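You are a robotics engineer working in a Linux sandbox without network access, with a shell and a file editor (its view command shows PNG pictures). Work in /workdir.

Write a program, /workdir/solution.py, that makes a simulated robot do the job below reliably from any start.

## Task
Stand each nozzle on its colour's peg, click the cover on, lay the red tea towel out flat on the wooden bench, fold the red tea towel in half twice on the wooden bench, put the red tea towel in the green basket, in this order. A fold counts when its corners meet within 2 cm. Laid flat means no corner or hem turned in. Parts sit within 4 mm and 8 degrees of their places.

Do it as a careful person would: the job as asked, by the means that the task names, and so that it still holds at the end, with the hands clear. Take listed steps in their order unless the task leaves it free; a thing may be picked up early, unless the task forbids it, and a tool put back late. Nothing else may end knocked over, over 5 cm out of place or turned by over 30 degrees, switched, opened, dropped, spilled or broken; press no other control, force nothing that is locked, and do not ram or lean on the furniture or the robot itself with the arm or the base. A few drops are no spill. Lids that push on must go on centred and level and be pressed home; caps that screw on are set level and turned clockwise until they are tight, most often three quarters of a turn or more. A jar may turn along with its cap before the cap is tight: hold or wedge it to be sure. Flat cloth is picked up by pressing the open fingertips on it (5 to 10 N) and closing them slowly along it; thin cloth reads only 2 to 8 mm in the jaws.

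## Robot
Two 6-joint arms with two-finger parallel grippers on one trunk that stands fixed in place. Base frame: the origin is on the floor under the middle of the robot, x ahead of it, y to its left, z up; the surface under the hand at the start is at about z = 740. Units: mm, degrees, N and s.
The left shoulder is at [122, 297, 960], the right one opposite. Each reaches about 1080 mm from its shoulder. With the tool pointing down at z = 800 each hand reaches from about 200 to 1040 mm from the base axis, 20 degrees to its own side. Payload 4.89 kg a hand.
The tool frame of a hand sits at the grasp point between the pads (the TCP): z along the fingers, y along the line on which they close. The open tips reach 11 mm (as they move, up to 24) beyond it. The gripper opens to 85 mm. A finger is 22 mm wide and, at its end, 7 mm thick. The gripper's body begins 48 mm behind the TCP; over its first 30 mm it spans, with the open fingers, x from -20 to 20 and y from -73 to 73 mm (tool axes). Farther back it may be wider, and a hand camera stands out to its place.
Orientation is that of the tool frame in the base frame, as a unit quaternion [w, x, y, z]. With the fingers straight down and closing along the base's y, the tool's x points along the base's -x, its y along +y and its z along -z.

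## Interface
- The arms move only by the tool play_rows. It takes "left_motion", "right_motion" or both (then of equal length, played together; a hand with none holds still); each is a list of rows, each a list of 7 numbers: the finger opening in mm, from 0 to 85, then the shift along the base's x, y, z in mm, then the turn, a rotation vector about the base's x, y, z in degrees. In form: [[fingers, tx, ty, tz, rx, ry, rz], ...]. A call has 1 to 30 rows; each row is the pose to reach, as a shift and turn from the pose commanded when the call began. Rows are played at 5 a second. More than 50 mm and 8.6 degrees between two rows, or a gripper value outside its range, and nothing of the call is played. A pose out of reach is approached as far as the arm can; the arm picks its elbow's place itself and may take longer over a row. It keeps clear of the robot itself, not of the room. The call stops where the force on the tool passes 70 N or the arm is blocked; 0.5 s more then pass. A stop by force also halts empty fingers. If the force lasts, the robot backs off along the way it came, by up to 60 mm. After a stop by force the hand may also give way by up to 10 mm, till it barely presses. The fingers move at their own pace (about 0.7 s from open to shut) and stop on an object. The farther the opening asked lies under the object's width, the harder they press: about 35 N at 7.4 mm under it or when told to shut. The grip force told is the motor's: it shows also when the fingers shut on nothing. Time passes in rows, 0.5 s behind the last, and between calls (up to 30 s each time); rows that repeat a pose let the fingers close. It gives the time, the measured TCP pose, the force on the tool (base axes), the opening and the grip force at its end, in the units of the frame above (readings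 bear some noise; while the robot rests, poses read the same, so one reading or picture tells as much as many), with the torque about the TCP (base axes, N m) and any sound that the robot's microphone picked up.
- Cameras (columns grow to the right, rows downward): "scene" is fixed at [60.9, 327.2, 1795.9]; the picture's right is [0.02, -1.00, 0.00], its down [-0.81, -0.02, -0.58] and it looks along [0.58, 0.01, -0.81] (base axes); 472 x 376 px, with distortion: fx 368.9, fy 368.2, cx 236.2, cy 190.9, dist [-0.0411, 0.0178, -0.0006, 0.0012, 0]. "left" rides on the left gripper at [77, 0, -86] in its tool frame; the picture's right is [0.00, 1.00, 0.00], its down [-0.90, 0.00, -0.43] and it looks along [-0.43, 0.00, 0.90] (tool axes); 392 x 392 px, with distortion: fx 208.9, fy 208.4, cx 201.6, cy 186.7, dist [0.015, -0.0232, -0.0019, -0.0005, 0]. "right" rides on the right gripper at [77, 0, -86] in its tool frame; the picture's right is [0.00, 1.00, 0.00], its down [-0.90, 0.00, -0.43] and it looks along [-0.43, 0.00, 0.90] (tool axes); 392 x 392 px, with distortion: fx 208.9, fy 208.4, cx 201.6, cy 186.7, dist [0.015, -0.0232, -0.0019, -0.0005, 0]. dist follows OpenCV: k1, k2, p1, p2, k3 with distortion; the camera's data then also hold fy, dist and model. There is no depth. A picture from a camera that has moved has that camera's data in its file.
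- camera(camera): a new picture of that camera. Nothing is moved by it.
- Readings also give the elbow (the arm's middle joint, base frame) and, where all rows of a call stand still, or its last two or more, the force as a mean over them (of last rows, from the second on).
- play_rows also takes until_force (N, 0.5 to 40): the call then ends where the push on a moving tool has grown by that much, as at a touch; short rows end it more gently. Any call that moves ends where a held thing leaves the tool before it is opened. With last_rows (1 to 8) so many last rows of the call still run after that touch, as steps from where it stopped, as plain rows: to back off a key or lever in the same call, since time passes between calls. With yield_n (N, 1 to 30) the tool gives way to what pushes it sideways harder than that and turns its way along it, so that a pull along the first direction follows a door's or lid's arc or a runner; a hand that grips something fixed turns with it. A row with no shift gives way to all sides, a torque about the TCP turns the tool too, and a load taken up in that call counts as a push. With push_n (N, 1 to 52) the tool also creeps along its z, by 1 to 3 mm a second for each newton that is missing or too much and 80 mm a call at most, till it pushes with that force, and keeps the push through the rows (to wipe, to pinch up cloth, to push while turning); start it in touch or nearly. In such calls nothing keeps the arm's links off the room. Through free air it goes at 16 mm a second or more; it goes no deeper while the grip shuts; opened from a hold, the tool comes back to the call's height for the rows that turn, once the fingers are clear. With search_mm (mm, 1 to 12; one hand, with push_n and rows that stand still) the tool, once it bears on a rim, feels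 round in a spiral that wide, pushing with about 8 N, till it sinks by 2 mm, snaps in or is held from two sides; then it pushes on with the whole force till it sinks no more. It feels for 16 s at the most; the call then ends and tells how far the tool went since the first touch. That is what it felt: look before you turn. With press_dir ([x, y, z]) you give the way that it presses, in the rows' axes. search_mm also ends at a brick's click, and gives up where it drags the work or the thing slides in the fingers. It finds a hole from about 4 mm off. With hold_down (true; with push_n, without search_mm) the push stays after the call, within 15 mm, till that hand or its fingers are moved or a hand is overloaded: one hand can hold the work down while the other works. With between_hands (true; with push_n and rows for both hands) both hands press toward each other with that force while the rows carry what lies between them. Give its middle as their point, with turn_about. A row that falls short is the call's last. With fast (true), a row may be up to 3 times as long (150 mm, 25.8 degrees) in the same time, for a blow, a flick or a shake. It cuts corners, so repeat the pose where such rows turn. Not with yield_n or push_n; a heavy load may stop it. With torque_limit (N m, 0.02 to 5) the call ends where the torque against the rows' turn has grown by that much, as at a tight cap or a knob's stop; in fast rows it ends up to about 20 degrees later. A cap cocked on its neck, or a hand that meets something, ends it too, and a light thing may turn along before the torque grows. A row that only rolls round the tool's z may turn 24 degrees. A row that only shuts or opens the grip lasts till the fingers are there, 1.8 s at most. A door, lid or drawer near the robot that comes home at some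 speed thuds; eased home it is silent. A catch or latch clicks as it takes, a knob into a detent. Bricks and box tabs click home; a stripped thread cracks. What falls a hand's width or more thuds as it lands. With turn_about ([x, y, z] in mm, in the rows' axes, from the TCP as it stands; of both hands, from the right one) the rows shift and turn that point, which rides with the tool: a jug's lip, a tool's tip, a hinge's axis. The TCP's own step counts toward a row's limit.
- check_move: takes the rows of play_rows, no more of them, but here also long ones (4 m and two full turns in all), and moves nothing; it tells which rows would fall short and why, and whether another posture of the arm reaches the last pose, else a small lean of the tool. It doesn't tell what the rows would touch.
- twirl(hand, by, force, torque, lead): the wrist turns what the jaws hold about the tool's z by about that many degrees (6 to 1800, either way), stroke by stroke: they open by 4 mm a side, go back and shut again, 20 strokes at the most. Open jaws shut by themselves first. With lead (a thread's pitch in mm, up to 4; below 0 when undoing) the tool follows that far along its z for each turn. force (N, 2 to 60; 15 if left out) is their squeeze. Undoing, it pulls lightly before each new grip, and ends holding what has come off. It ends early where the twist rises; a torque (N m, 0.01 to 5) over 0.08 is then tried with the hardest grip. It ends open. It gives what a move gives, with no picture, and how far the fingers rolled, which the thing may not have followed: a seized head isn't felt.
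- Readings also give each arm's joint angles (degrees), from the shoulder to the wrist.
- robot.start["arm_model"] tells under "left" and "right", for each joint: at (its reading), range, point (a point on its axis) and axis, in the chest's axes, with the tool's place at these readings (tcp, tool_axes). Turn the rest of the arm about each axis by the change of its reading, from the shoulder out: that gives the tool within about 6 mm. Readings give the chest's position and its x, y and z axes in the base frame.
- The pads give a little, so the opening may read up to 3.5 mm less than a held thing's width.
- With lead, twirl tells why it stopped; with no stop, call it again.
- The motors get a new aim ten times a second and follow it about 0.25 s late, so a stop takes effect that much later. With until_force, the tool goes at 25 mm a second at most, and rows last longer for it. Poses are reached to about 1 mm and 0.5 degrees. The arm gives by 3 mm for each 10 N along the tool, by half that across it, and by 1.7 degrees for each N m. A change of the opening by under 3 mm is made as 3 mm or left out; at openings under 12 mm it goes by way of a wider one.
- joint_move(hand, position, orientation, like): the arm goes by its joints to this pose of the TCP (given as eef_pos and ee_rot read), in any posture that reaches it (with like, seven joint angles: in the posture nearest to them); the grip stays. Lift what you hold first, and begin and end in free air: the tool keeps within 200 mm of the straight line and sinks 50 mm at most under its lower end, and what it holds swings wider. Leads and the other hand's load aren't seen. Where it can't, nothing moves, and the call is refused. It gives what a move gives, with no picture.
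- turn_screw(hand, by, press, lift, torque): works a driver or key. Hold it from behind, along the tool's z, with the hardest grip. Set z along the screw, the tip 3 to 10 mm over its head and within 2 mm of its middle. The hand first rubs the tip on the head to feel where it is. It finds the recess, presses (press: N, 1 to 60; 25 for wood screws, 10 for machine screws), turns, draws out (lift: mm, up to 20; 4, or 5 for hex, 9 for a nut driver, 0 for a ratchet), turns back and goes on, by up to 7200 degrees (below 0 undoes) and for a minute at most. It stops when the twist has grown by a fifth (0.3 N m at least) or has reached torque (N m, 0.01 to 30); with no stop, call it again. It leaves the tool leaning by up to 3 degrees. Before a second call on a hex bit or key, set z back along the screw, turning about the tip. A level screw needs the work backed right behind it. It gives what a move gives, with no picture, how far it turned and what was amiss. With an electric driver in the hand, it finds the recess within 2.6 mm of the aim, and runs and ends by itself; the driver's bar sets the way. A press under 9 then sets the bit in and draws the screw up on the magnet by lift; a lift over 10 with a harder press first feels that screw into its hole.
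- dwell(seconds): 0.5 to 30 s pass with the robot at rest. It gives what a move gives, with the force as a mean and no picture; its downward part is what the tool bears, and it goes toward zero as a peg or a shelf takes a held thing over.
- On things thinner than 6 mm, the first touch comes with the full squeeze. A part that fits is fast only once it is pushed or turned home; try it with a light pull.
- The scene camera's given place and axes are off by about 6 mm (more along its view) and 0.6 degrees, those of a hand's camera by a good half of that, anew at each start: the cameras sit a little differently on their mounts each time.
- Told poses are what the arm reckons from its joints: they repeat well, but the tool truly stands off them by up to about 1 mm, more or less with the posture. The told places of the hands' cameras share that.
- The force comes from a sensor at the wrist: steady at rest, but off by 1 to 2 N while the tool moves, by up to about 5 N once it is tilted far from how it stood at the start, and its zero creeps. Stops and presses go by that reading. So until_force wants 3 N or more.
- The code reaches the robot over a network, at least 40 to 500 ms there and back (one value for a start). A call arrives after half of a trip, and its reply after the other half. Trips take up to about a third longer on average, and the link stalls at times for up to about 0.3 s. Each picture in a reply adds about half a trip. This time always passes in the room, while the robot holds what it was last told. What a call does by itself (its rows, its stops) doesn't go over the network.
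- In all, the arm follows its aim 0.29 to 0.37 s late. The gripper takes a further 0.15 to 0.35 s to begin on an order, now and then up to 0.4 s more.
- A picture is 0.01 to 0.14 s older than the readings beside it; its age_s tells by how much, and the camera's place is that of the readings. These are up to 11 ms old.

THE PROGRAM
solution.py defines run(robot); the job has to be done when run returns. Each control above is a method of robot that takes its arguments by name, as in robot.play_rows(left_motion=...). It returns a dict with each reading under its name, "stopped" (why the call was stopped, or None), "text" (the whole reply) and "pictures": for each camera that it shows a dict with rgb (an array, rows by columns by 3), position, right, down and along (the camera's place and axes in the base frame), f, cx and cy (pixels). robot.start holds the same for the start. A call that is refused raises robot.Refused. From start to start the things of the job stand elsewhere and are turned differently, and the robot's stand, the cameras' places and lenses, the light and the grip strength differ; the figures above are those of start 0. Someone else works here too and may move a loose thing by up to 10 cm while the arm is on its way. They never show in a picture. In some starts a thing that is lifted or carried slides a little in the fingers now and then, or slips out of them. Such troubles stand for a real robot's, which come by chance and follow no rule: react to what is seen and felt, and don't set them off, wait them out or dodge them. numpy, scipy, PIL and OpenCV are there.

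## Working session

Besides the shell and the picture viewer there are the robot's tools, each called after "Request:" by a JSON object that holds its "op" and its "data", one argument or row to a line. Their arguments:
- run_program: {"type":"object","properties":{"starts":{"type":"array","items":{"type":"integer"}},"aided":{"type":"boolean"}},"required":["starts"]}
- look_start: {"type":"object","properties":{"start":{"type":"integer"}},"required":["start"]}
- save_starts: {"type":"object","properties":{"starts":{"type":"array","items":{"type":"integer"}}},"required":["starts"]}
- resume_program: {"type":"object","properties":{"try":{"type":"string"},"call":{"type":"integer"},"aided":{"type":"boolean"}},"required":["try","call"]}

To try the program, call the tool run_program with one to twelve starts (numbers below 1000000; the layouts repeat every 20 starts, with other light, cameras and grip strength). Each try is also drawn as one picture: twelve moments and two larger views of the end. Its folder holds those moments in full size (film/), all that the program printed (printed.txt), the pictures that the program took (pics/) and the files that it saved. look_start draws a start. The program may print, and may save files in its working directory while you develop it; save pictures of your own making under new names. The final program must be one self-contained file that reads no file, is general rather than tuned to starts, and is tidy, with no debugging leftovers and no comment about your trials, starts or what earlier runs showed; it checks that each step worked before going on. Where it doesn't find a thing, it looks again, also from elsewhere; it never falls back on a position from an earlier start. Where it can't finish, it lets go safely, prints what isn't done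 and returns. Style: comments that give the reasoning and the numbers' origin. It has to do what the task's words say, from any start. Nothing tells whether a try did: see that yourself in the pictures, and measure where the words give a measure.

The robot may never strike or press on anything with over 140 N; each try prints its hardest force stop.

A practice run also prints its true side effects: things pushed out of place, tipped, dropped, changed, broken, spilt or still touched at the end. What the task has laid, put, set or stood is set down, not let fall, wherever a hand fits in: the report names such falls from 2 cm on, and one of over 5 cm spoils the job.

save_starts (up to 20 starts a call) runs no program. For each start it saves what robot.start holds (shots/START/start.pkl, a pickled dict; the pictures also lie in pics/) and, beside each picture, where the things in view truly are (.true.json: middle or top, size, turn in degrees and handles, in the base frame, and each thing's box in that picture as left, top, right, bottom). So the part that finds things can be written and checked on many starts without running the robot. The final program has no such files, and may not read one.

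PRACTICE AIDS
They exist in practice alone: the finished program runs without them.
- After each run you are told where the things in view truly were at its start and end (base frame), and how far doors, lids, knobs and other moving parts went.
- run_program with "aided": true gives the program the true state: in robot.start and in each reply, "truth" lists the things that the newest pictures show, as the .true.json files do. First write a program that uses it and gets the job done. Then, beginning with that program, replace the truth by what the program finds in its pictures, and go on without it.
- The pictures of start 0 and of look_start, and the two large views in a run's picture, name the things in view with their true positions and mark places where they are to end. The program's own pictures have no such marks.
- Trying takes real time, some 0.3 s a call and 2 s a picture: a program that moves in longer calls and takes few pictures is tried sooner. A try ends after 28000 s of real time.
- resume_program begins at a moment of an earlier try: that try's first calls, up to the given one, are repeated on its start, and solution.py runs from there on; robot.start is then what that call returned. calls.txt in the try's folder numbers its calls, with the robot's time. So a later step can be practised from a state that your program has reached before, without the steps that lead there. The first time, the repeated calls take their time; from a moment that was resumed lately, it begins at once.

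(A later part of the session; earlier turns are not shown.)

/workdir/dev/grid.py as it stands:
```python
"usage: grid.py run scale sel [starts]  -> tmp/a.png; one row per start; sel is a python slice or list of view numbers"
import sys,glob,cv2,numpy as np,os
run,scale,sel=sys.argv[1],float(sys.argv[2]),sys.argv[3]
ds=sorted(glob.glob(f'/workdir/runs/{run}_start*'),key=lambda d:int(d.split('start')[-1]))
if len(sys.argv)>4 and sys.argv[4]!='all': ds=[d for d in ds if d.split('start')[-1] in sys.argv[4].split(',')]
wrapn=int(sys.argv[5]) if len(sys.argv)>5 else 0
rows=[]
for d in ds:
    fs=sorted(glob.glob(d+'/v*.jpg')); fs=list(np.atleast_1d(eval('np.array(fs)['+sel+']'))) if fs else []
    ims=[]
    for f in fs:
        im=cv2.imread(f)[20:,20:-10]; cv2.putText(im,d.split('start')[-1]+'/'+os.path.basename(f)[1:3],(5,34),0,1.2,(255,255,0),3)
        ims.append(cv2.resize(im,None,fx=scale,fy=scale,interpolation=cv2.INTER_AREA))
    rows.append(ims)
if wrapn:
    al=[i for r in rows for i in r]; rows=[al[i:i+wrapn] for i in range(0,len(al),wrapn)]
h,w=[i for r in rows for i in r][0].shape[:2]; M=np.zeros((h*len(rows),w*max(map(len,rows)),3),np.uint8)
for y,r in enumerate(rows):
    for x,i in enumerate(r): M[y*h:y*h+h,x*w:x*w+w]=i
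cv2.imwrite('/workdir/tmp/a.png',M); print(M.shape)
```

Request:
{"op": "run_program", "data": {
  "starts": [3,4,6,7,8,9,10,12,14,15,17,18],
  "aided": true
}}

```text
start 3: the program ran to its end; ended at 260 s after 74 calls; force stops 0; side effects: none; picture: runs/014_start3/film.png
truly, at the start (base frame, mm): red piping nozzle middle [477.0, 197.0, 766.0], turned -135.0 degrees; orange piping nozzle middle [368.0, 222.0, 766.0], turned -135.0 degrees; yellow piping nozzle middle [544.0, 130.0, 766.0], turned -135.0 degrees; green piping nozzle middle [410.0, 264.0, 766.0], turned -135.0 degrees; blue piping nozzle middle [502.0, 88.0, 766.0], turned -135.0 degrees; purple piping nozzle middle [435.0, 155.0, 766.0], turned -135.0 degrees; case cover middle [504.0, 334.0, 784.0], turned -135.0 degrees; red tea towel middle [741.0, 460.0, 759.0], its own corners [[838.0, 461.0, 741.0], [822.0, 387.0, 741.0], [622.0, 502.0, 741.0], [749.0, 606.0, 741.0]], 26% lying open; wooden bench top [890.0, 327.0, 740.0], turned -135.0 degrees; towel basket top [1032.0, 706.0, 744.0], turned -139.0 degrees; nozzle leaflet middle [855.0, -64.0, 873.0], turned -138.0 degrees; nozzle case middle [614.0, 224.0, 765.0], turned -135.0 degrees; nozzle tray middle [511.0, 231.0, 746.0], turned -135.0 degrees
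truly, at the end (base frame, mm): red piping nozzle middle [477.0, 196.0, 766.0], turned -135.0 degrees; orange piping nozzle middle [368.0, 221.0, 766.0], turned -135.0 degrees; yellow piping nozzle middle [545.0, 129.0, 766.0], turned -135.0 degrees; green piping nozzle middle [410.0, 263.0, 766.0], turned -135.0 degrees; blue piping nozzle middle [502.0, 87.0, 766.0], turned -135.0 degrees; purple piping nozzle middle [435.0, 154.0, 766.0], turned -135.0 degrees; case cover middle [504.0, 334.0, 784.0], turned -135.0 degrees; red tea towel middle [750.0, 447.0, 742.0], its own corners [[947.0, 381.0, 743.0], [837.0, 208.0, 741.0], [488.0, 453.0, 746.0], [660.0, 685.0, 735.0]], 93% lying open; wooden bench top [890.0, 327.0, 740.0], turned -135.0 degrees; towel basket top [1032.0, 706.0, 744.0], turned -139.0 degrees; nozzle leaflet middle [855.0, -64.0, 873.0], turned -138.0 degrees; nozzle case middle [614.0, 224.0, 765.0], turned -135.0 degrees; nozzle tray middle [511.0, 230.0, 746.0], turned -135.0 degrees

start 4: the program crashed; ended at 149 s after 51 calls; force stops 1, the hardest at 70 N; side effects: tips cover is still touched; picture: runs/014_start4/film.png
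truly, at the start (base frame, mm): red piping nozzle middle [477.0, 197.0, 766.0], turned -135.0 degrees; orange piping nozzle middle [368.0, 222.0, 766.0], turned -135.0 degrees; yellow piping nozzle middle [544.0, 130.0, 766.0], turned -135.0 degrees; green piping nozzle middle [410.0, 264.0, 766.0], turned -135.0 degrees; blue piping nozzle middle [502.0, 88.0, 766.0], turned -135.0 degrees; purple piping nozzle middle [435.0, 155.0, 766.0], turned -135.0 degrees; case cover middle [504.0, 334.0, 784.0], turned -135.0 degrees; red tea towel middle [741.0, 460.0, 759.0], its own corners [[838.0, 461.0, 741.0], [822.0, 387.0, 741.0], [622.0, 502.0, 741.0], [749.0, 606.0, 741.0]], 26% lying open; wooden bench top [890.0, 327.0, 740.0], turned -135.0 degrees; towel basket top [1017.0, 717.0, 744.0], turned -127.0 degrees; nozzle leaflet middle [805.0, -74.0, 873.0], turned -140.0 degrees; nozzle case middle [614.0, 224.0, 765.0], turned -135.0 degrees; nozzle tray middle [511.0, 231.0, 746.0], turned -135.0 degrees
truly, at the end (base frame, mm): red piping nozzle middle [477.0, 196.0, 766.0], turned -135.0 degrees; orange piping nozzle middle [368.0, 221.0, 766.0], turned -135.0 degrees; yellow piping nozzle middle [545.0, 129.0, 766.0], turned -135.0 degrees; green piping nozzle middle [410.0, 263.0, 766.0], turned -135.0 degrees; blue piping nozzle middle [502.0, 87.0, 766.0], turned -135.0 degrees; purple piping nozzle middle [435.0, 154.0, 766.0], turned -135.0 degrees; case cover middle [504.0, 334.0, 785.0], turned -134.0 degrees; red tea towel middle [799.0, 393.0, 746.0], its own corners [[1011.0, 355.0, 756.0], [921.0, 228.0, 741.0], [541.0, 406.0, 749.0], [736.0, 626.0, 741.0]], 80% lying open; wooden bench top [890.0, 327.0, 740.0], turned -135.0 degrees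; towel basket top [1017.0, 717.0, 744.0], turned -127.0 degrees; nozzle tray middle [511.0, 230.0, 746.0], turned -135.0 degrees; nozzle case middle [614.0, 224.0, 765.0], turned -135.0 degrees; nozzle leaflet middle [805.0, -74.0, 873.0], turned -140.0 degrees
Traceback (most recent call last):
  File "solution.py", line 773, in run
    for i in (1, 0, 2, 3, 1): t = P(i)
                                  ~^^^
  File "solution.py", line 751, in <lambda>
    P = lambda *a, **k: pull(arm, zone, t, *a, **k)
                        ~~~~^^^^^^^^^^^^^^^^^^^^^^^
  File "solution.py", line 743, in pull
    held = drag(arm, zone, spot, goal, way, lift, end)
  File "solution.py", line 688, in drag
    yaw = pinch(arm, start, heading(way @ zone.axes))
  File "solution.py", line 667, in pinch
    arm.travel(start, axes, CLEAR + 20, gap)
    ~~~~~~~~~~^^^^^^^^^^^^^^^^^^^^^^^^^^^^^^
  File "solution.py", line 144, in travel
    raise Failed(f"the arm was stopped on its way ({stopped})")
<run_path>.Failed: the arm was stopped on its way (stopped in row 11 (left hand): the force on the tool passed its limit at 70 N (the readings are from after the stop); the commanded pose is now the measured one)

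start 6: the program ran to its end; ended at 291 s after 86 calls; force stops 0; side effects: none; picture: runs/014_start6/film.png
truly, at the start (base frame, mm): red piping nozzle middle [477.0, 197.0, 766.0], turned -135.0 degrees; orange piping nozzle middle [368.0, 222.0, 766.0], turned -135.0 degrees; yellow piping nozzle middle [544.0, 130.0, 766.0], turned -135.0 degrees; green piping nozzle middle [410.0, 264.0, 766.0], turned -135.0 degrees; blue piping nozzle middle [502.0, 88.0, 766.0], turned -135.0 degrees; purple piping nozzle middle [435.0, 155.0, 766.0], turned -135.0 degrees; case cover middle [504.0, 334.0, 784.0], turned -135.0 degrees; red tea towel middle [741.0, 460.0, 759.0], its own corners [[838.0, 461.0, 741.0], [822.0, 387.0, 741.0], [622.0, 502.0, 741.0], [749.0, 606.0, 741.0]], 26% lying open; wooden bench top [890.0, 327.0, 740.0], turned -135.0 degrees; towel basket top [938.0, 671.0, 744.0], turned -139.0 degrees; nozzle case middle [614.0, 224.0, 765.0], turned -135.0 degrees; nozzle tray middle [511.0, 231.0, 746.0], turned -135.0 degrees; nozzle leaflet middle [866.0, -12.0, 873.0], turned -133.0 degrees
truly, at the end (base frame, mm): red piping nozzle middle [480.0, 195.0, 766.0], turned -135.0 degrees; orange piping nozzle middle [370.0, 219.0, 766.0], turned -135.0 degrees; yellow piping nozzle middle [547.0, 128.0, 766.0], turned -135.0 degrees; green piping nozzle middle [412.0, 262.0, 766.0], turned -135.0 degrees; blue piping nozzle middle [505.0, 85.0, 766.0], turned -135.0 degrees; purple piping nozzle middle [437.0, 152.0, 766.0], turned -135.0 degrees; case cover middle [506.0, 332.0, 784.0], turned -135.0 degrees; red tea towel middle [749.0, 409.0, 742.0], its own corners [[1009.0, 369.0, 746.0], [810.0, 157.0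, 742.0], [493.0, 445.0, 750.0], [688.0, 658.0, 741.0]], 97% lying open; wooden bench top [890.0, 327.0, 740.0], turned -135.0 degrees; towel basket top [938.0, 671.0, 744.0], turned -139.0 degrees; nozzle leaflet middle [866.0, -12.0, 873.0], turned -133.0 degrees; nozzle case middle [617.0, 223.0, 765.0], turned -135.0 degrees; nozzle tray middle [513.0, 229.0, 746.0], turned -135.0 degrees

start 7: the program ran to its end; ended at 276 s after 86 calls; force stops 0; side effects: none; picture: runs/014_start7/film.png
truly, at the start (base frame, mm): red piping nozzle middle [477.0, 197.0, 766.0], turned -135.0 degrees; orange piping nozzle middle [368.0, 222.0, 766.0], turned -135.0 degrees; yellow piping nozzle middle [544.0, 130.0, 766.0], turned -135.0 degrees; green piping nozzle middle [410.0, 264.0, 766.0], turned -135.0 degrees; blue piping nozzle middle [502.0, 88.0, 766.0], turned -135.0 degrees; purple piping nozzle middle [435.0, 155.0, 766.0], turned -135.0 degrees; case cover middle [504.0, 334.0, 784.0], turned -135.0 degrees; red tea towel middle [741.0, 460.0, 759.0], its own corners [[838.0, 461.0, 741.0], [822.0, 387.0, 741.0], [622.0, 502.0, 741.0], [749.0, 606.0, 741.0]], 26% lying open; wooden bench top [890.0, 327.0, 740.0], turned -135.0 degrees; towel basket top [1022.0, 699.0, 744.0], turned -125.0 degrees; nozzle leaflet middle [813.0, -76.0, 873.0], turned -140.0 degrees; nozzle case middle [614.0, 224.0, 765.0], turned -135.0 degrees; nozzle tray middle [511.0, 231.0, 746.0], turned -135.0 degrees
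truly, at the end (base frame, mm): red piping nozzle middle [477.0, 196.0, 766.0], turned -135.0 degrees; orange piping nozzle middle [368.0, 220.0, 766.0], turned -135.0 degrees; yellow piping nozzle middle [545.0, 129.0, 766.0], turned -135.0 degrees; green piping nozzle middle [410.0, 263.0, 766.0], turned -135.0 degrees; blue piping nozzle middle [503.0, 86.0, 766.0], turned -135.0 degrees; purple piping nozzle middle [435.0, 153.0, 766.0], turned -135.0 degrees; case cover middle [523.0, 321.0, 784.0], turned -145.0 degrees; red tea towel middle [711.0, 473.0, 739.0], its own corners [[967.0, 428.0, 746.0], [764.0, 228.0, 741.0], [471.0, 494.0, 701.0], [682.0, 695.0, 694.0]], 89% lying open; wooden bench top [890.0, 327.0, 740.0], turned -135.0 degrees; towel basket top [1022.0, 699.0, 744.0], turned -125.0 degrees; nozzle leaflet middle [813.0, -76.0, 873.0], turned -140.0 degrees; nozzle case middle [615.0, 223.0, 765.0], turned -135.0 degrees; nozzle tray middle [511.0, 230.0, 746.0], turned -135.0 degrees

start 8: the program ran to its end; ended at 281 s after 86 calls; force stops 0; side effects: none; picture: runs/014_start8/film.png
truly, at the start (base frame, mm): red piping nozzle middle [477.0, 197.0, 766.0], turned -135.0 degrees; orange piping nozzle middle [368.0, 222.0, 766.0], turned -135.0 degrees; yellow piping nozzle middle [544.0, 130.0, 766.0], turned -135.0 degrees; green piping nozzle middle [410.0, 264.0, 766.0], turned -135.0 degrees; blue piping nozzle middle [502.0, 88.0, 766.0], turned -135.0 degrees; purple piping nozzle middle [435.0, 155.0, 766.0], turned -135.0 degrees; case cover middle [504.0, 334.0, 784.0], turned -135.0 degrees; red tea towel middle [741.0, 460.0, 759.0], its own corners [[838.0, 461.0, 741.0], [822.0, 387.0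, 741.0], [622.0, 502.0, 741.0], [749.0, 606.0, 741.0]], 26% lying open; wooden bench top [890.0, 327.0, 740.0], turned -135.0 degrees; towel basket top [940.0, 684.0, 744.0], turned -127.0 degrees; nozzle tray middle [511.0, 231.0, 746.0], turned -135.0 degrees; nozzle case middle [614.0, 224.0, 765.0], turned -135.0 degrees; nozzle leaflet middle [889.0, -61.0, 873.0], turned -137.0 degrees
truly, at the end (base frame, mm): red piping nozzle middle [477.0, 196.0, 766.0], turned -135.0 degrees; orange piping nozzle middle [368.0, 221.0, 766.0], turned -135.0 degrees; yellow piping nozzle middle [545.0, 129.0, 766.0], turned -135.0 degrees; green piping nozzle middle [410.0, 263.0, 766.0], turned -135.0 degrees; blue piping nozzle middle [502.0, 87.0, 766.0], turned -135.0 degrees; purple piping nozzle middle [435.0, 154.0, 766.0], turned -135.0 degrees; case cover middle [504.0, 333.0, 784.0], turned -135.0 degrees; red tea towel middle [728.0, 384.0, 748.0], its own corners [[914.0, 345.0, 741.0], [805.0, 159.0, 742.0], [497.0, 451.0, 745.0], [621.0, 530.0, 742.0]], 62% lying open; wooden bench top [890.0, 327.0, 740.0], turned -135.0 degrees; towel basket top [940.0, 684.0, 744.0], turned -127.0 degrees; nozzle leaflet middle [889.0, -61.0, 873.0], turned -137.0 degrees; nozzle case middle [614.0, 223.0, 765.0], turned -135.0 degrees

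start 9: the program ran to its end; ended at 266 s after 80 calls; force stops 0; side effects: none; picture: runs/014_start9/film.png
truly, at the start (base frame, mm): red piping nozzle middle [477.0, 197.0, 766.0], turned -135.0 degrees; orange piping nozzle middle [368.0, 222.0, 766.0], turned -135.0 degrees; yellow piping nozzle middle [544.0, 130.0, 766.0], turned -135.0 degrees; green piping nozzle middle [410.0, 264.0, 766.0], turned -135.0 degrees; blue piping nozzle middle [502.0, 88.0, 766.0], turned -135.0 degrees; purple piping nozzle middle [435.0, 155.0, 766.0], turned -135.0 degrees; case cover middle [504.0, 334.0, 784.0], turned -135.0 degrees; red tea towel middle [741.0, 460.0, 759.0], its own corners [[838.0, 461.0, 741.0], [822.0, 387.0, 741.0], [622.0, 502.0, 741.0], [749.0, 606.0, 741.0]], 26% lying open; wooden bench top [890.0, 327.0, 740.0], turned -135.0 degrees; towel basket top [987.0, 697.0, 744.0], turned -111.0 degrees; nozzle leaflet middle [840.0, -81.0, 873.0], turned -138.0 degrees; nozzle case middle [614.0, 224.0, 765.0], turned -135.0 degrees; nozzle tray middle [511.0, 231.0, 746.0], turned -135.0 degrees
truly, at the end (base frame, mm): red piping nozzle middle [477.0, 197.0, 766.0], turned -135.0 degrees; orange piping nozzle middle [368.0, 221.0, 766.0], turned -135.0 degrees; yellow piping nozzle middle [545.0, 130.0, 766.0], turned -135.0 degrees; green piping nozzle middle [410.0, 264.0, 766.0], turned -135.0 degrees; blue piping nozzle middle [502.0, 87.0, 766.0], turned -135.0 degrees; purple piping nozzle middle [435.0, 154.0, 766.0], turned -135.0 degrees; case cover middle [504.0, 334.0, 784.0], turned -135.0 degrees; red tea towel middle [744.0, 395.0, 747.0], its own corners [[980.0, 369.0, 741.0], [814.0, 180.0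, 741.0], [507.0, 477.0, 743.0], [667.0, 477.0, 743.0]], 69% lying open; wooden bench top [890.0, 327.0, 740.0], turned -135.0 degrees; towel basket top [987.0, 697.0, 744.0], turned -111.0 degrees; nozzle leaflet middle [840.0, -81.0, 873.0], turned -138.0 degrees; nozzle case middle [614.0, 224.0, 765.0], turned -135.0 degrees; nozzle tray middle [511.0, 230.0, 746.0], turned -135.0 degrees

start 10: the program ran to its end; ended at 229 s after 74 calls; force stops 0; side effects: none; picture: runs/014_start10/film.png
truly, at the start (base frame, mm): red piping nozzle middle [477.0, 197.0, 766.0], turned -135.0 degrees; orange piping nozzle middle [368.0, 222.0, 766.0], turned -135.0 degrees; yellow piping nozzle middle [544.0, 130.0, 766.0], turned -135.0 degrees; green piping nozzle middle [410.0, 264.0, 766.0], turned -135.0 degrees; blue piping nozzle middle [502.0, 88.0, 766.0], turned -135.0 degrees; purple piping nozzle middle [435.0, 155.0, 766.0], turned -135.0 degrees; case cover middle [504.0, 334.0, 784.0], turned -135.0 degrees; red tea towel middle [741.0, 460.0, 759.0], its own corners [[838.0, 461.0, 741.0], [822.0, 387.0, 741.0], [622.0, 502.0, 741.0], [749.0, 606.0, 741.0]], 26% lying open; wooden bench top [890.0, 327.0, 740.0], turned -135.0 degrees; towel basket top [1013.0, 692.0, 744.0], turned -152.0 degrees; nozzle leaflet middle [800.0, -91.0, 873.0], turned -127.0 degrees; nozzle tray middle [511.0, 231.0, 746.0], turned -135.0 degrees; nozzle case middle [614.0, 224.0, 765.0], turned -135.0 degrees
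truly, at the end (base frame, mm): red piping nozzle middle [477.0, 196.0, 766.0], turned -135.0 degrees; orange piping nozzle middle [367.0, 220.0, 766.0], turned -135.0 degrees; yellow piping nozzle middle [545.0, 129.0, 766.0], turned -135.0 degrees; green piping nozzle middle [410.0, 263.0, 766.0], turned -135.0 degrees; blue piping nozzle middle [502.0, 87.0, 766.0], turned -135.0 degrees; purple piping nozzle middle [435.0, 153.0, 766.0], turned -135.0 degrees; case cover middle [504.0, 333.0, 784.0], turned -135.0 degrees; red tea towel middle [723.0, 408.0, 743.0], its own corners [[980.0, 380.0, 741.0], [795.0, 161.0, 743.0], [511.0, 473.0, 741.0], [646.0, 652.0, 741.0]], 90% lying open; wooden bench top [890.0, 327.0, 740.0], turned -135.0 degrees; towel basket top [1013.0, 692.0, 744.0], turned -152.0 degrees; nozzle leaflet middle [800.0, -91.0, 873.0], turned -127.0 degrees; nozzle case middle [614.0, 223.0, 765.0], turned -135.0 degrees; nozzle tray middle [511.0, 230.0, 746.0], turned -135.0 degrees

start 12: the program ran to its end; ended at 214 s after 68 calls; force stops 1, the hardest at 70 N; side effects: none; picture: runs/014_start12/film.png
truly, at the start (base frame, mm): red piping nozzle middle [477.0, 197.0, 766.0], turned -135.0 degrees; orange piping nozzle middle [368.0, 222.0, 766.0], turned -135.0 degrees; yellow piping nozzle middle [544.0, 130.0, 766.0], turned -135.0 degrees; green piping nozzle middle [410.0, 264.0, 766.0], turned -135.0 degrees; blue piping nozzle middle [502.0, 88.0, 766.0], turned -135.0 degrees; purple piping nozzle middle [435.0, 155.0, 766.0], turned -135.0 degrees; case cover middle [504.0, 334.0, 784.0], turned -135.0 degrees; red tea towel middle [741.0, 460.0, 759.0], its own corners [[838.0, 461.0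, 741.0], [822.0, 387.0, 741.0], [622.0, 502.0, 741.0], [749.0, 606.0, 741.0]], 26% lying open; wooden bench top [890.0, 327.0, 740.0], turned -135.0 degrees; towel basket top [997.0, 671.0, 744.0], turned -123.0 degrees; nozzle tray middle [511.0, 231.0, 746.0], turned -135.0 degrees; nozzle case middle [614.0, 224.0, 765.0], turned -135.0 degrees; nozzle leaflet middle [838.0, -126.0, 873.0], turned -134.0 degrees
truly, at the end (base frame, mm): red piping nozzle middle [477.0, 196.0, 766.0], turned -135.0 degrees; orange piping nozzle middle [368.0, 221.0, 766.0], turned -135.0 degrees; yellow piping nozzle middle [545.0, 129.0, 766.0], turned -135.0 degrees; green piping nozzle middle [410.0, 263.0, 766.0], turned -135.0 degrees; blue piping nozzle middle [503.0, 87.0, 766.0], turned -135.0 degrees; purple piping nozzle middle [435.0, 154.0, 766.0], turned -135.0 degrees; case cover middle [504.0, 334.0, 784.0], turned -135.0 degrees; red tea towel middle [757.0, 397.0, 742.0], its own corners [[1010.0, 338.0, 744.0], [823.0, 168.0, 744.0], [502.0, 448.0, 741.0], [712.0, 632.0, 741.0]], 95% lying open; wooden bench top [890.0, 327.0, 740.0], turned -135.0 degrees; towel basket top [997.0, 671.0, 744.0], turned -123.0 degrees; nozzle leaflet middle [838.0, -126.0, 873.0], turned -134.0 degrees; nozzle case middle [614.0, 224.0, 765.0], turned -135.0 degrees; nozzle tray middle [511.0, 230.0, 746.0], turned -135.0 degrees

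start 14: the program ran to its end; ended at 224 s after 68 calls; force stops 0; side effects: none; picture: runs/014_start14/film.png
truly, at the start (base frame, mm): red piping nozzle middle [477.0, 197.0, 766.0], turned -135.0 degrees; orange piping nozzle middle [368.0, 222.0, 766.0], turned -135.0 degrees; yellow piping nozzle middle [544.0, 130.0, 766.0], turned -135.0 degrees; green piping nozzle middle [410.0, 264.0, 766.0], turned -135.0 degrees; blue piping nozzle middle [502.0, 88.0, 766.0], turned -135.0 degrees; purple piping nozzle middle [435.0, 155.0, 766.0], turned -135.0 degrees; case cover middle [504.0, 334.0, 784.0], turned -135.0 degrees; red tea towel middle [741.0, 460.0, 759.0], its own corners [[838.0, 461.0, 741.0], [822.0, 387.0, 741.0], [622.0, 502.0, 741.0], [749.0, 606.0, 741.0]], 26% lying open; wooden bench top [890.0, 327.0, 740.0], turned -135.0 degrees; nozzle leaflet middle [855.0, -52.0, 873.0], turned -141.0 degrees; nozzle case middle [614.0, 224.0, 765.0], turned -135.0 degrees; nozzle tray middle [511.0, 231.0, 746.0], turned -135.0 degrees
truly, at the end (base frame, mm): red piping nozzle middle [477.0, 196.0, 766.0], turned -135.0 degrees; orange piping nozzle middle [368.0, 221.0, 766.0], turned -135.0 degrees; yellow piping nozzle middle [545.0, 129.0, 766.0], turned -135.0 degrees; green piping nozzle middle [410.0, 263.0, 766.0], turned -135.0 degrees; blue piping nozzle middle [502.0, 87.0, 766.0], turned -135.0 degrees; purple piping nozzle middle [435.0, 154.0, 766.0], turned -135.0 degrees; case cover middle [504.0, 334.0, 784.0], turned -135.0 degrees; red tea towel middle [735.0, 425.0, 742.0], its own corners [[987.0, 368.0, 741.0], [776.0, 174.0, 746.0], [528.0, 511.0, 741.0], [687.0, 658.0, 741.0]], 93%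 lying open; wooden bench top [890.0, 327.0, 740.0], turned -135.0 degrees; towel basket top [963.0, 647.0, 744.0], turned -159.0 degrees; nozzle leaflet middle [855.0, -52.0, 873.0], turned -141.0 degrees; nozzle case middle [614.0, 224.0, 765.0], turned -135.0 degrees; nozzle tray middle [511.0, 230.0, 746.0], turned -135.0 degrees

start 15: the program ran to its end; ended at 242 s after 74 calls; force stops 0; side effects: none; picture: runs/014_start15/film.png
truly, at the start (base frame, mm): red piping nozzle middle [477.0, 197.0, 766.0], turned -135.0 degrees; orange piping nozzle middle [368.0, 222.0, 766.0], turned -135.0 degrees; yellow piping nozzle middle [544.0, 130.0, 766.0], turned -135.0 degrees; green piping nozzle middle [410.0, 264.0, 766.0], turned -135.0 degrees; blue piping nozzle middle [502.0, 88.0, 766.0], turned -135.0 degrees; purple piping nozzle middle [435.0, 155.0, 766.0], turned -135.0 degrees; case cover middle [504.0, 334.0, 784.0], turned -135.0 degrees; red tea towel middle [741.0, 460.0, 759.0], its own corners [[838.0, 461.0, 741.0], [822.0, 387.0, 741.0], [622.0, 502.0, 741.0], [749.0, 606.0, 741.0]], 26% lying open; wooden bench top [890.0, 327.0, 740.0], turned -135.0 degrees; towel basket top [959.0, 657.0, 744.0], turned -140.0 degrees; nozzle case middle [614.0, 224.0, 765.0], turned -135.0 degrees; nozzle tray middle [511.0, 231.0, 746.0], turned -135.0 degrees; nozzle leaflet middle [835.0, -117.0, 873.0], turned -133.0 degrees
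truly, at the end (base frame, mm): red piping nozzle middle [477.0, 197.0, 766.0], turned -135.0 degrees; orange piping nozzle middle [368.0, 222.0, 766.0], turned -135.0 degrees; yellow piping nozzle middle [544.0, 130.0, 766.0], turned -135.0 degrees; green piping nozzle middle [410.0, 264.0, 766.0], turned -135.0 degrees; blue piping nozzle middle [502.0, 87.0, 766.0], turned -135.0 degrees; purple piping nozzle middle [435.0, 155.0, 766.0], turned -135.0 degrees; case cover middle [504.0, 334.0, 784.0], turned -135.0 degrees; red tea towel middle [728.0, 392.0, 744.0], its own corners [[982.0, 376.0, 743.0], [850.0, 233.0, 741.0], [537.0, 467.0, 741.0], [627.0, 626.0, 741.0]], 79% lying open; wooden bench top [890.0, 327.0, 740.0], turned -135.0 degrees; towel basket top [959.0, 657.0, 744.0], turned -140.0 degrees; nozzle leaflet middle [835.0, -117.0, 873.0], turned -133.0 degrees; nozzle case middle [614.0, 224.0, 765.0], turned -135.0 degrees; nozzle tray middle [511.0, 231.0, 746.0], turned -135.0 degrees

start 17: the program ran to its end; ended at 216 s after 68 calls; force stops 0; side effects: none; picture: runs/014_start17/film.png
truly, at the start (base frame, mm): red piping nozzle middle [477.0, 197.0, 766.0], turned -135.0 degrees; orange piping nozzle middle [368.0, 222.0, 766.0], turned -135.0 degrees; yellow piping nozzle middle [544.0, 130.0, 766.0], turned -135.0 degrees; green piping nozzle middle [410.0, 264.0, 766.0], turned -135.0 degrees; blue piping nozzle middle [502.0, 88.0, 766.0], turned -135.0 degrees; purple piping nozzle middle [435.0, 155.0, 766.0], turned -135.0 degrees; case cover middle [504.0, 334.0, 784.0], turned -135.0 degrees; red tea towel middle [741.0, 460.0, 759.0], its own corners [[838.0, 461.0, 741.0], [822.0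, 387.0, 741.0], [622.0, 502.0, 741.0], [749.0, 606.0, 741.0]], 26% lying open; wooden bench top [890.0, 327.0, 740.0], turned -135.0 degrees; towel basket top [955.0, 699.0, 744.0], turned -133.0 degrees; nozzle leaflet middle [824.0, -100.0, 873.0], turned -134.0 degrees; nozzle case middle [614.0, 224.0, 765.0], turned -135.0 degrees; nozzle tray middle [511.0, 231.0, 746.0], turned -135.0 degrees
truly, at the end (base frame, mm): red piping nozzle middle [477.0, 197.0, 766.0], turned -135.0 degrees; orange piping nozzle middle [368.0, 222.0, 766.0], turned -135.0 degrees; yellow piping nozzle middle [545.0, 130.0, 766.0], turned -135.0 degrees; green piping nozzle middle [410.0, 264.0, 766.0], turned -135.0 degrees; blue piping nozzle middle [502.0, 87.0, 766.0], turned -135.0 degrees; purple piping nozzle middle [435.0, 154.0, 766.0], turned -135.0 degrees; case cover middle [504.0, 334.0, 784.0], turned -135.0 degrees; red tea towel middle [749.0, 401.0, 743.0], its own corners [[1003.0, 349.0, 746.0], [800.0, 151.0, 742.0], [498.0, 448.0, 745.0], [693.0, 653.0, 741.0]], 94% lying open; wooden bench top [890.0, 327.0, 740.0], turned -135.0 degrees; towel basket top [955.0, 699.0, 744.0], turned -133.0 degrees; nozzle leaflet middle [824.0, -100.0, 873.0], turned -134.0 degrees; nozzle case middle [614.0, 224.0, 765.0], turned -135.0 degrees; nozzle tray middle [511.0, 231.0, 746.0], turned -135.0 degrees

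start 18: the program ran to its end; ended at 228 s after 74 calls; force stops 0; side effects: none; picture: runs/014_start18/film.png
truly, at the start (base frame, mm): red piping nozzle middle [477.0, 197.0, 766.0], turned -135.0 degrees; orange piping nozzle middle [368.0, 222.0, 766.0], turned -135.0 degrees; yellow piping nozzle middle [544.0, 130.0, 766.0], turned -135.0 degrees; green piping nozzle middle [410.0, 264.0, 766.0], turned -135.0 degrees; blue piping nozzle middle [502.0, 88.0, 766.0], turned -135.0 degrees; purple piping nozzle middle [435.0, 155.0, 766.0], turned -135.0 degrees; case cover middle [504.0, 334.0, 784.0], turned -135.0 degrees; red tea towel middle [741.0, 460.0, 759.0], its own corners [[838.0, 461.0, 741.0], [822.0, 387.0, 741.0], [622.0, 502.0, 741.0], [749.0, 606.0, 741.0]], 26% lying open; wooden bench top [890.0, 327.0, 740.0], turned -135.0 degrees; towel basket top [974.0, 676.0, 744.0], turned -159.0 degrees; nozzle tray middle [511.0, 231.0, 746.0], turned -135.0 degrees; nozzle case middle [614.0, 224.0, 765.0], turned -135.0 degrees; nozzle leaflet middle [891.0, -49.0, 873.0], turned -139.0 degrees
truly, at the end (base frame, mm): red piping nozzle middle [477.0, 197.0, 766.0], turned -135.0 degrees; orange piping nozzle middle [367.0, 222.0, 766.0], turned -135.0 degrees; yellow piping nozzle middle [544.0, 130.0, 766.0], turned -135.0 degrees; green piping nozzle middle [410.0, 265.0, 766.0], turned -135.0 degrees; blue piping nozzle middle [502.0, 88.0, 766.0], turned -135.0 degrees; purple piping nozzle middle [435.0, 155.0, 766.0], turned -135.0 degrees; case cover middle [504.0, 334.0, 784.0], turned -135.0 degrees; red tea towel middle [760.0, 404.0, 742.0], its own corners [[1012.0, 360.0, 752.0], [828.0,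 154.0, 742.0], [506.0, 443.0, 741.0], [705.0, 659.0, 741.0]], 97% lying open; wooden bench top [890.0, 327.0, 740.0], turned -135.0 degrees; towel basket top [974.0, 676.0, 744.0], turned -159.0 degrees; nozzle leaflet middle [891.0, -49.0, 873.0], turned -139.0 degrees; nozzle case middle [614.0, 225.0, 765.0], turned -135.0 degrees; nozzle tray middle [511.0, 231.0, 746.0], turned -135.0 degrees
```

```bash
cd /workdir; python3 dev/grid.py 014 0.27 : 3,4,6,7,8,9; cp tmp/a.png tmp/b.png; python3 dev/grid.py 014 0.27 : 10,12,14,15,17,18
```

```text
(942, 2640, 3)
(942, 2288, 3)
```

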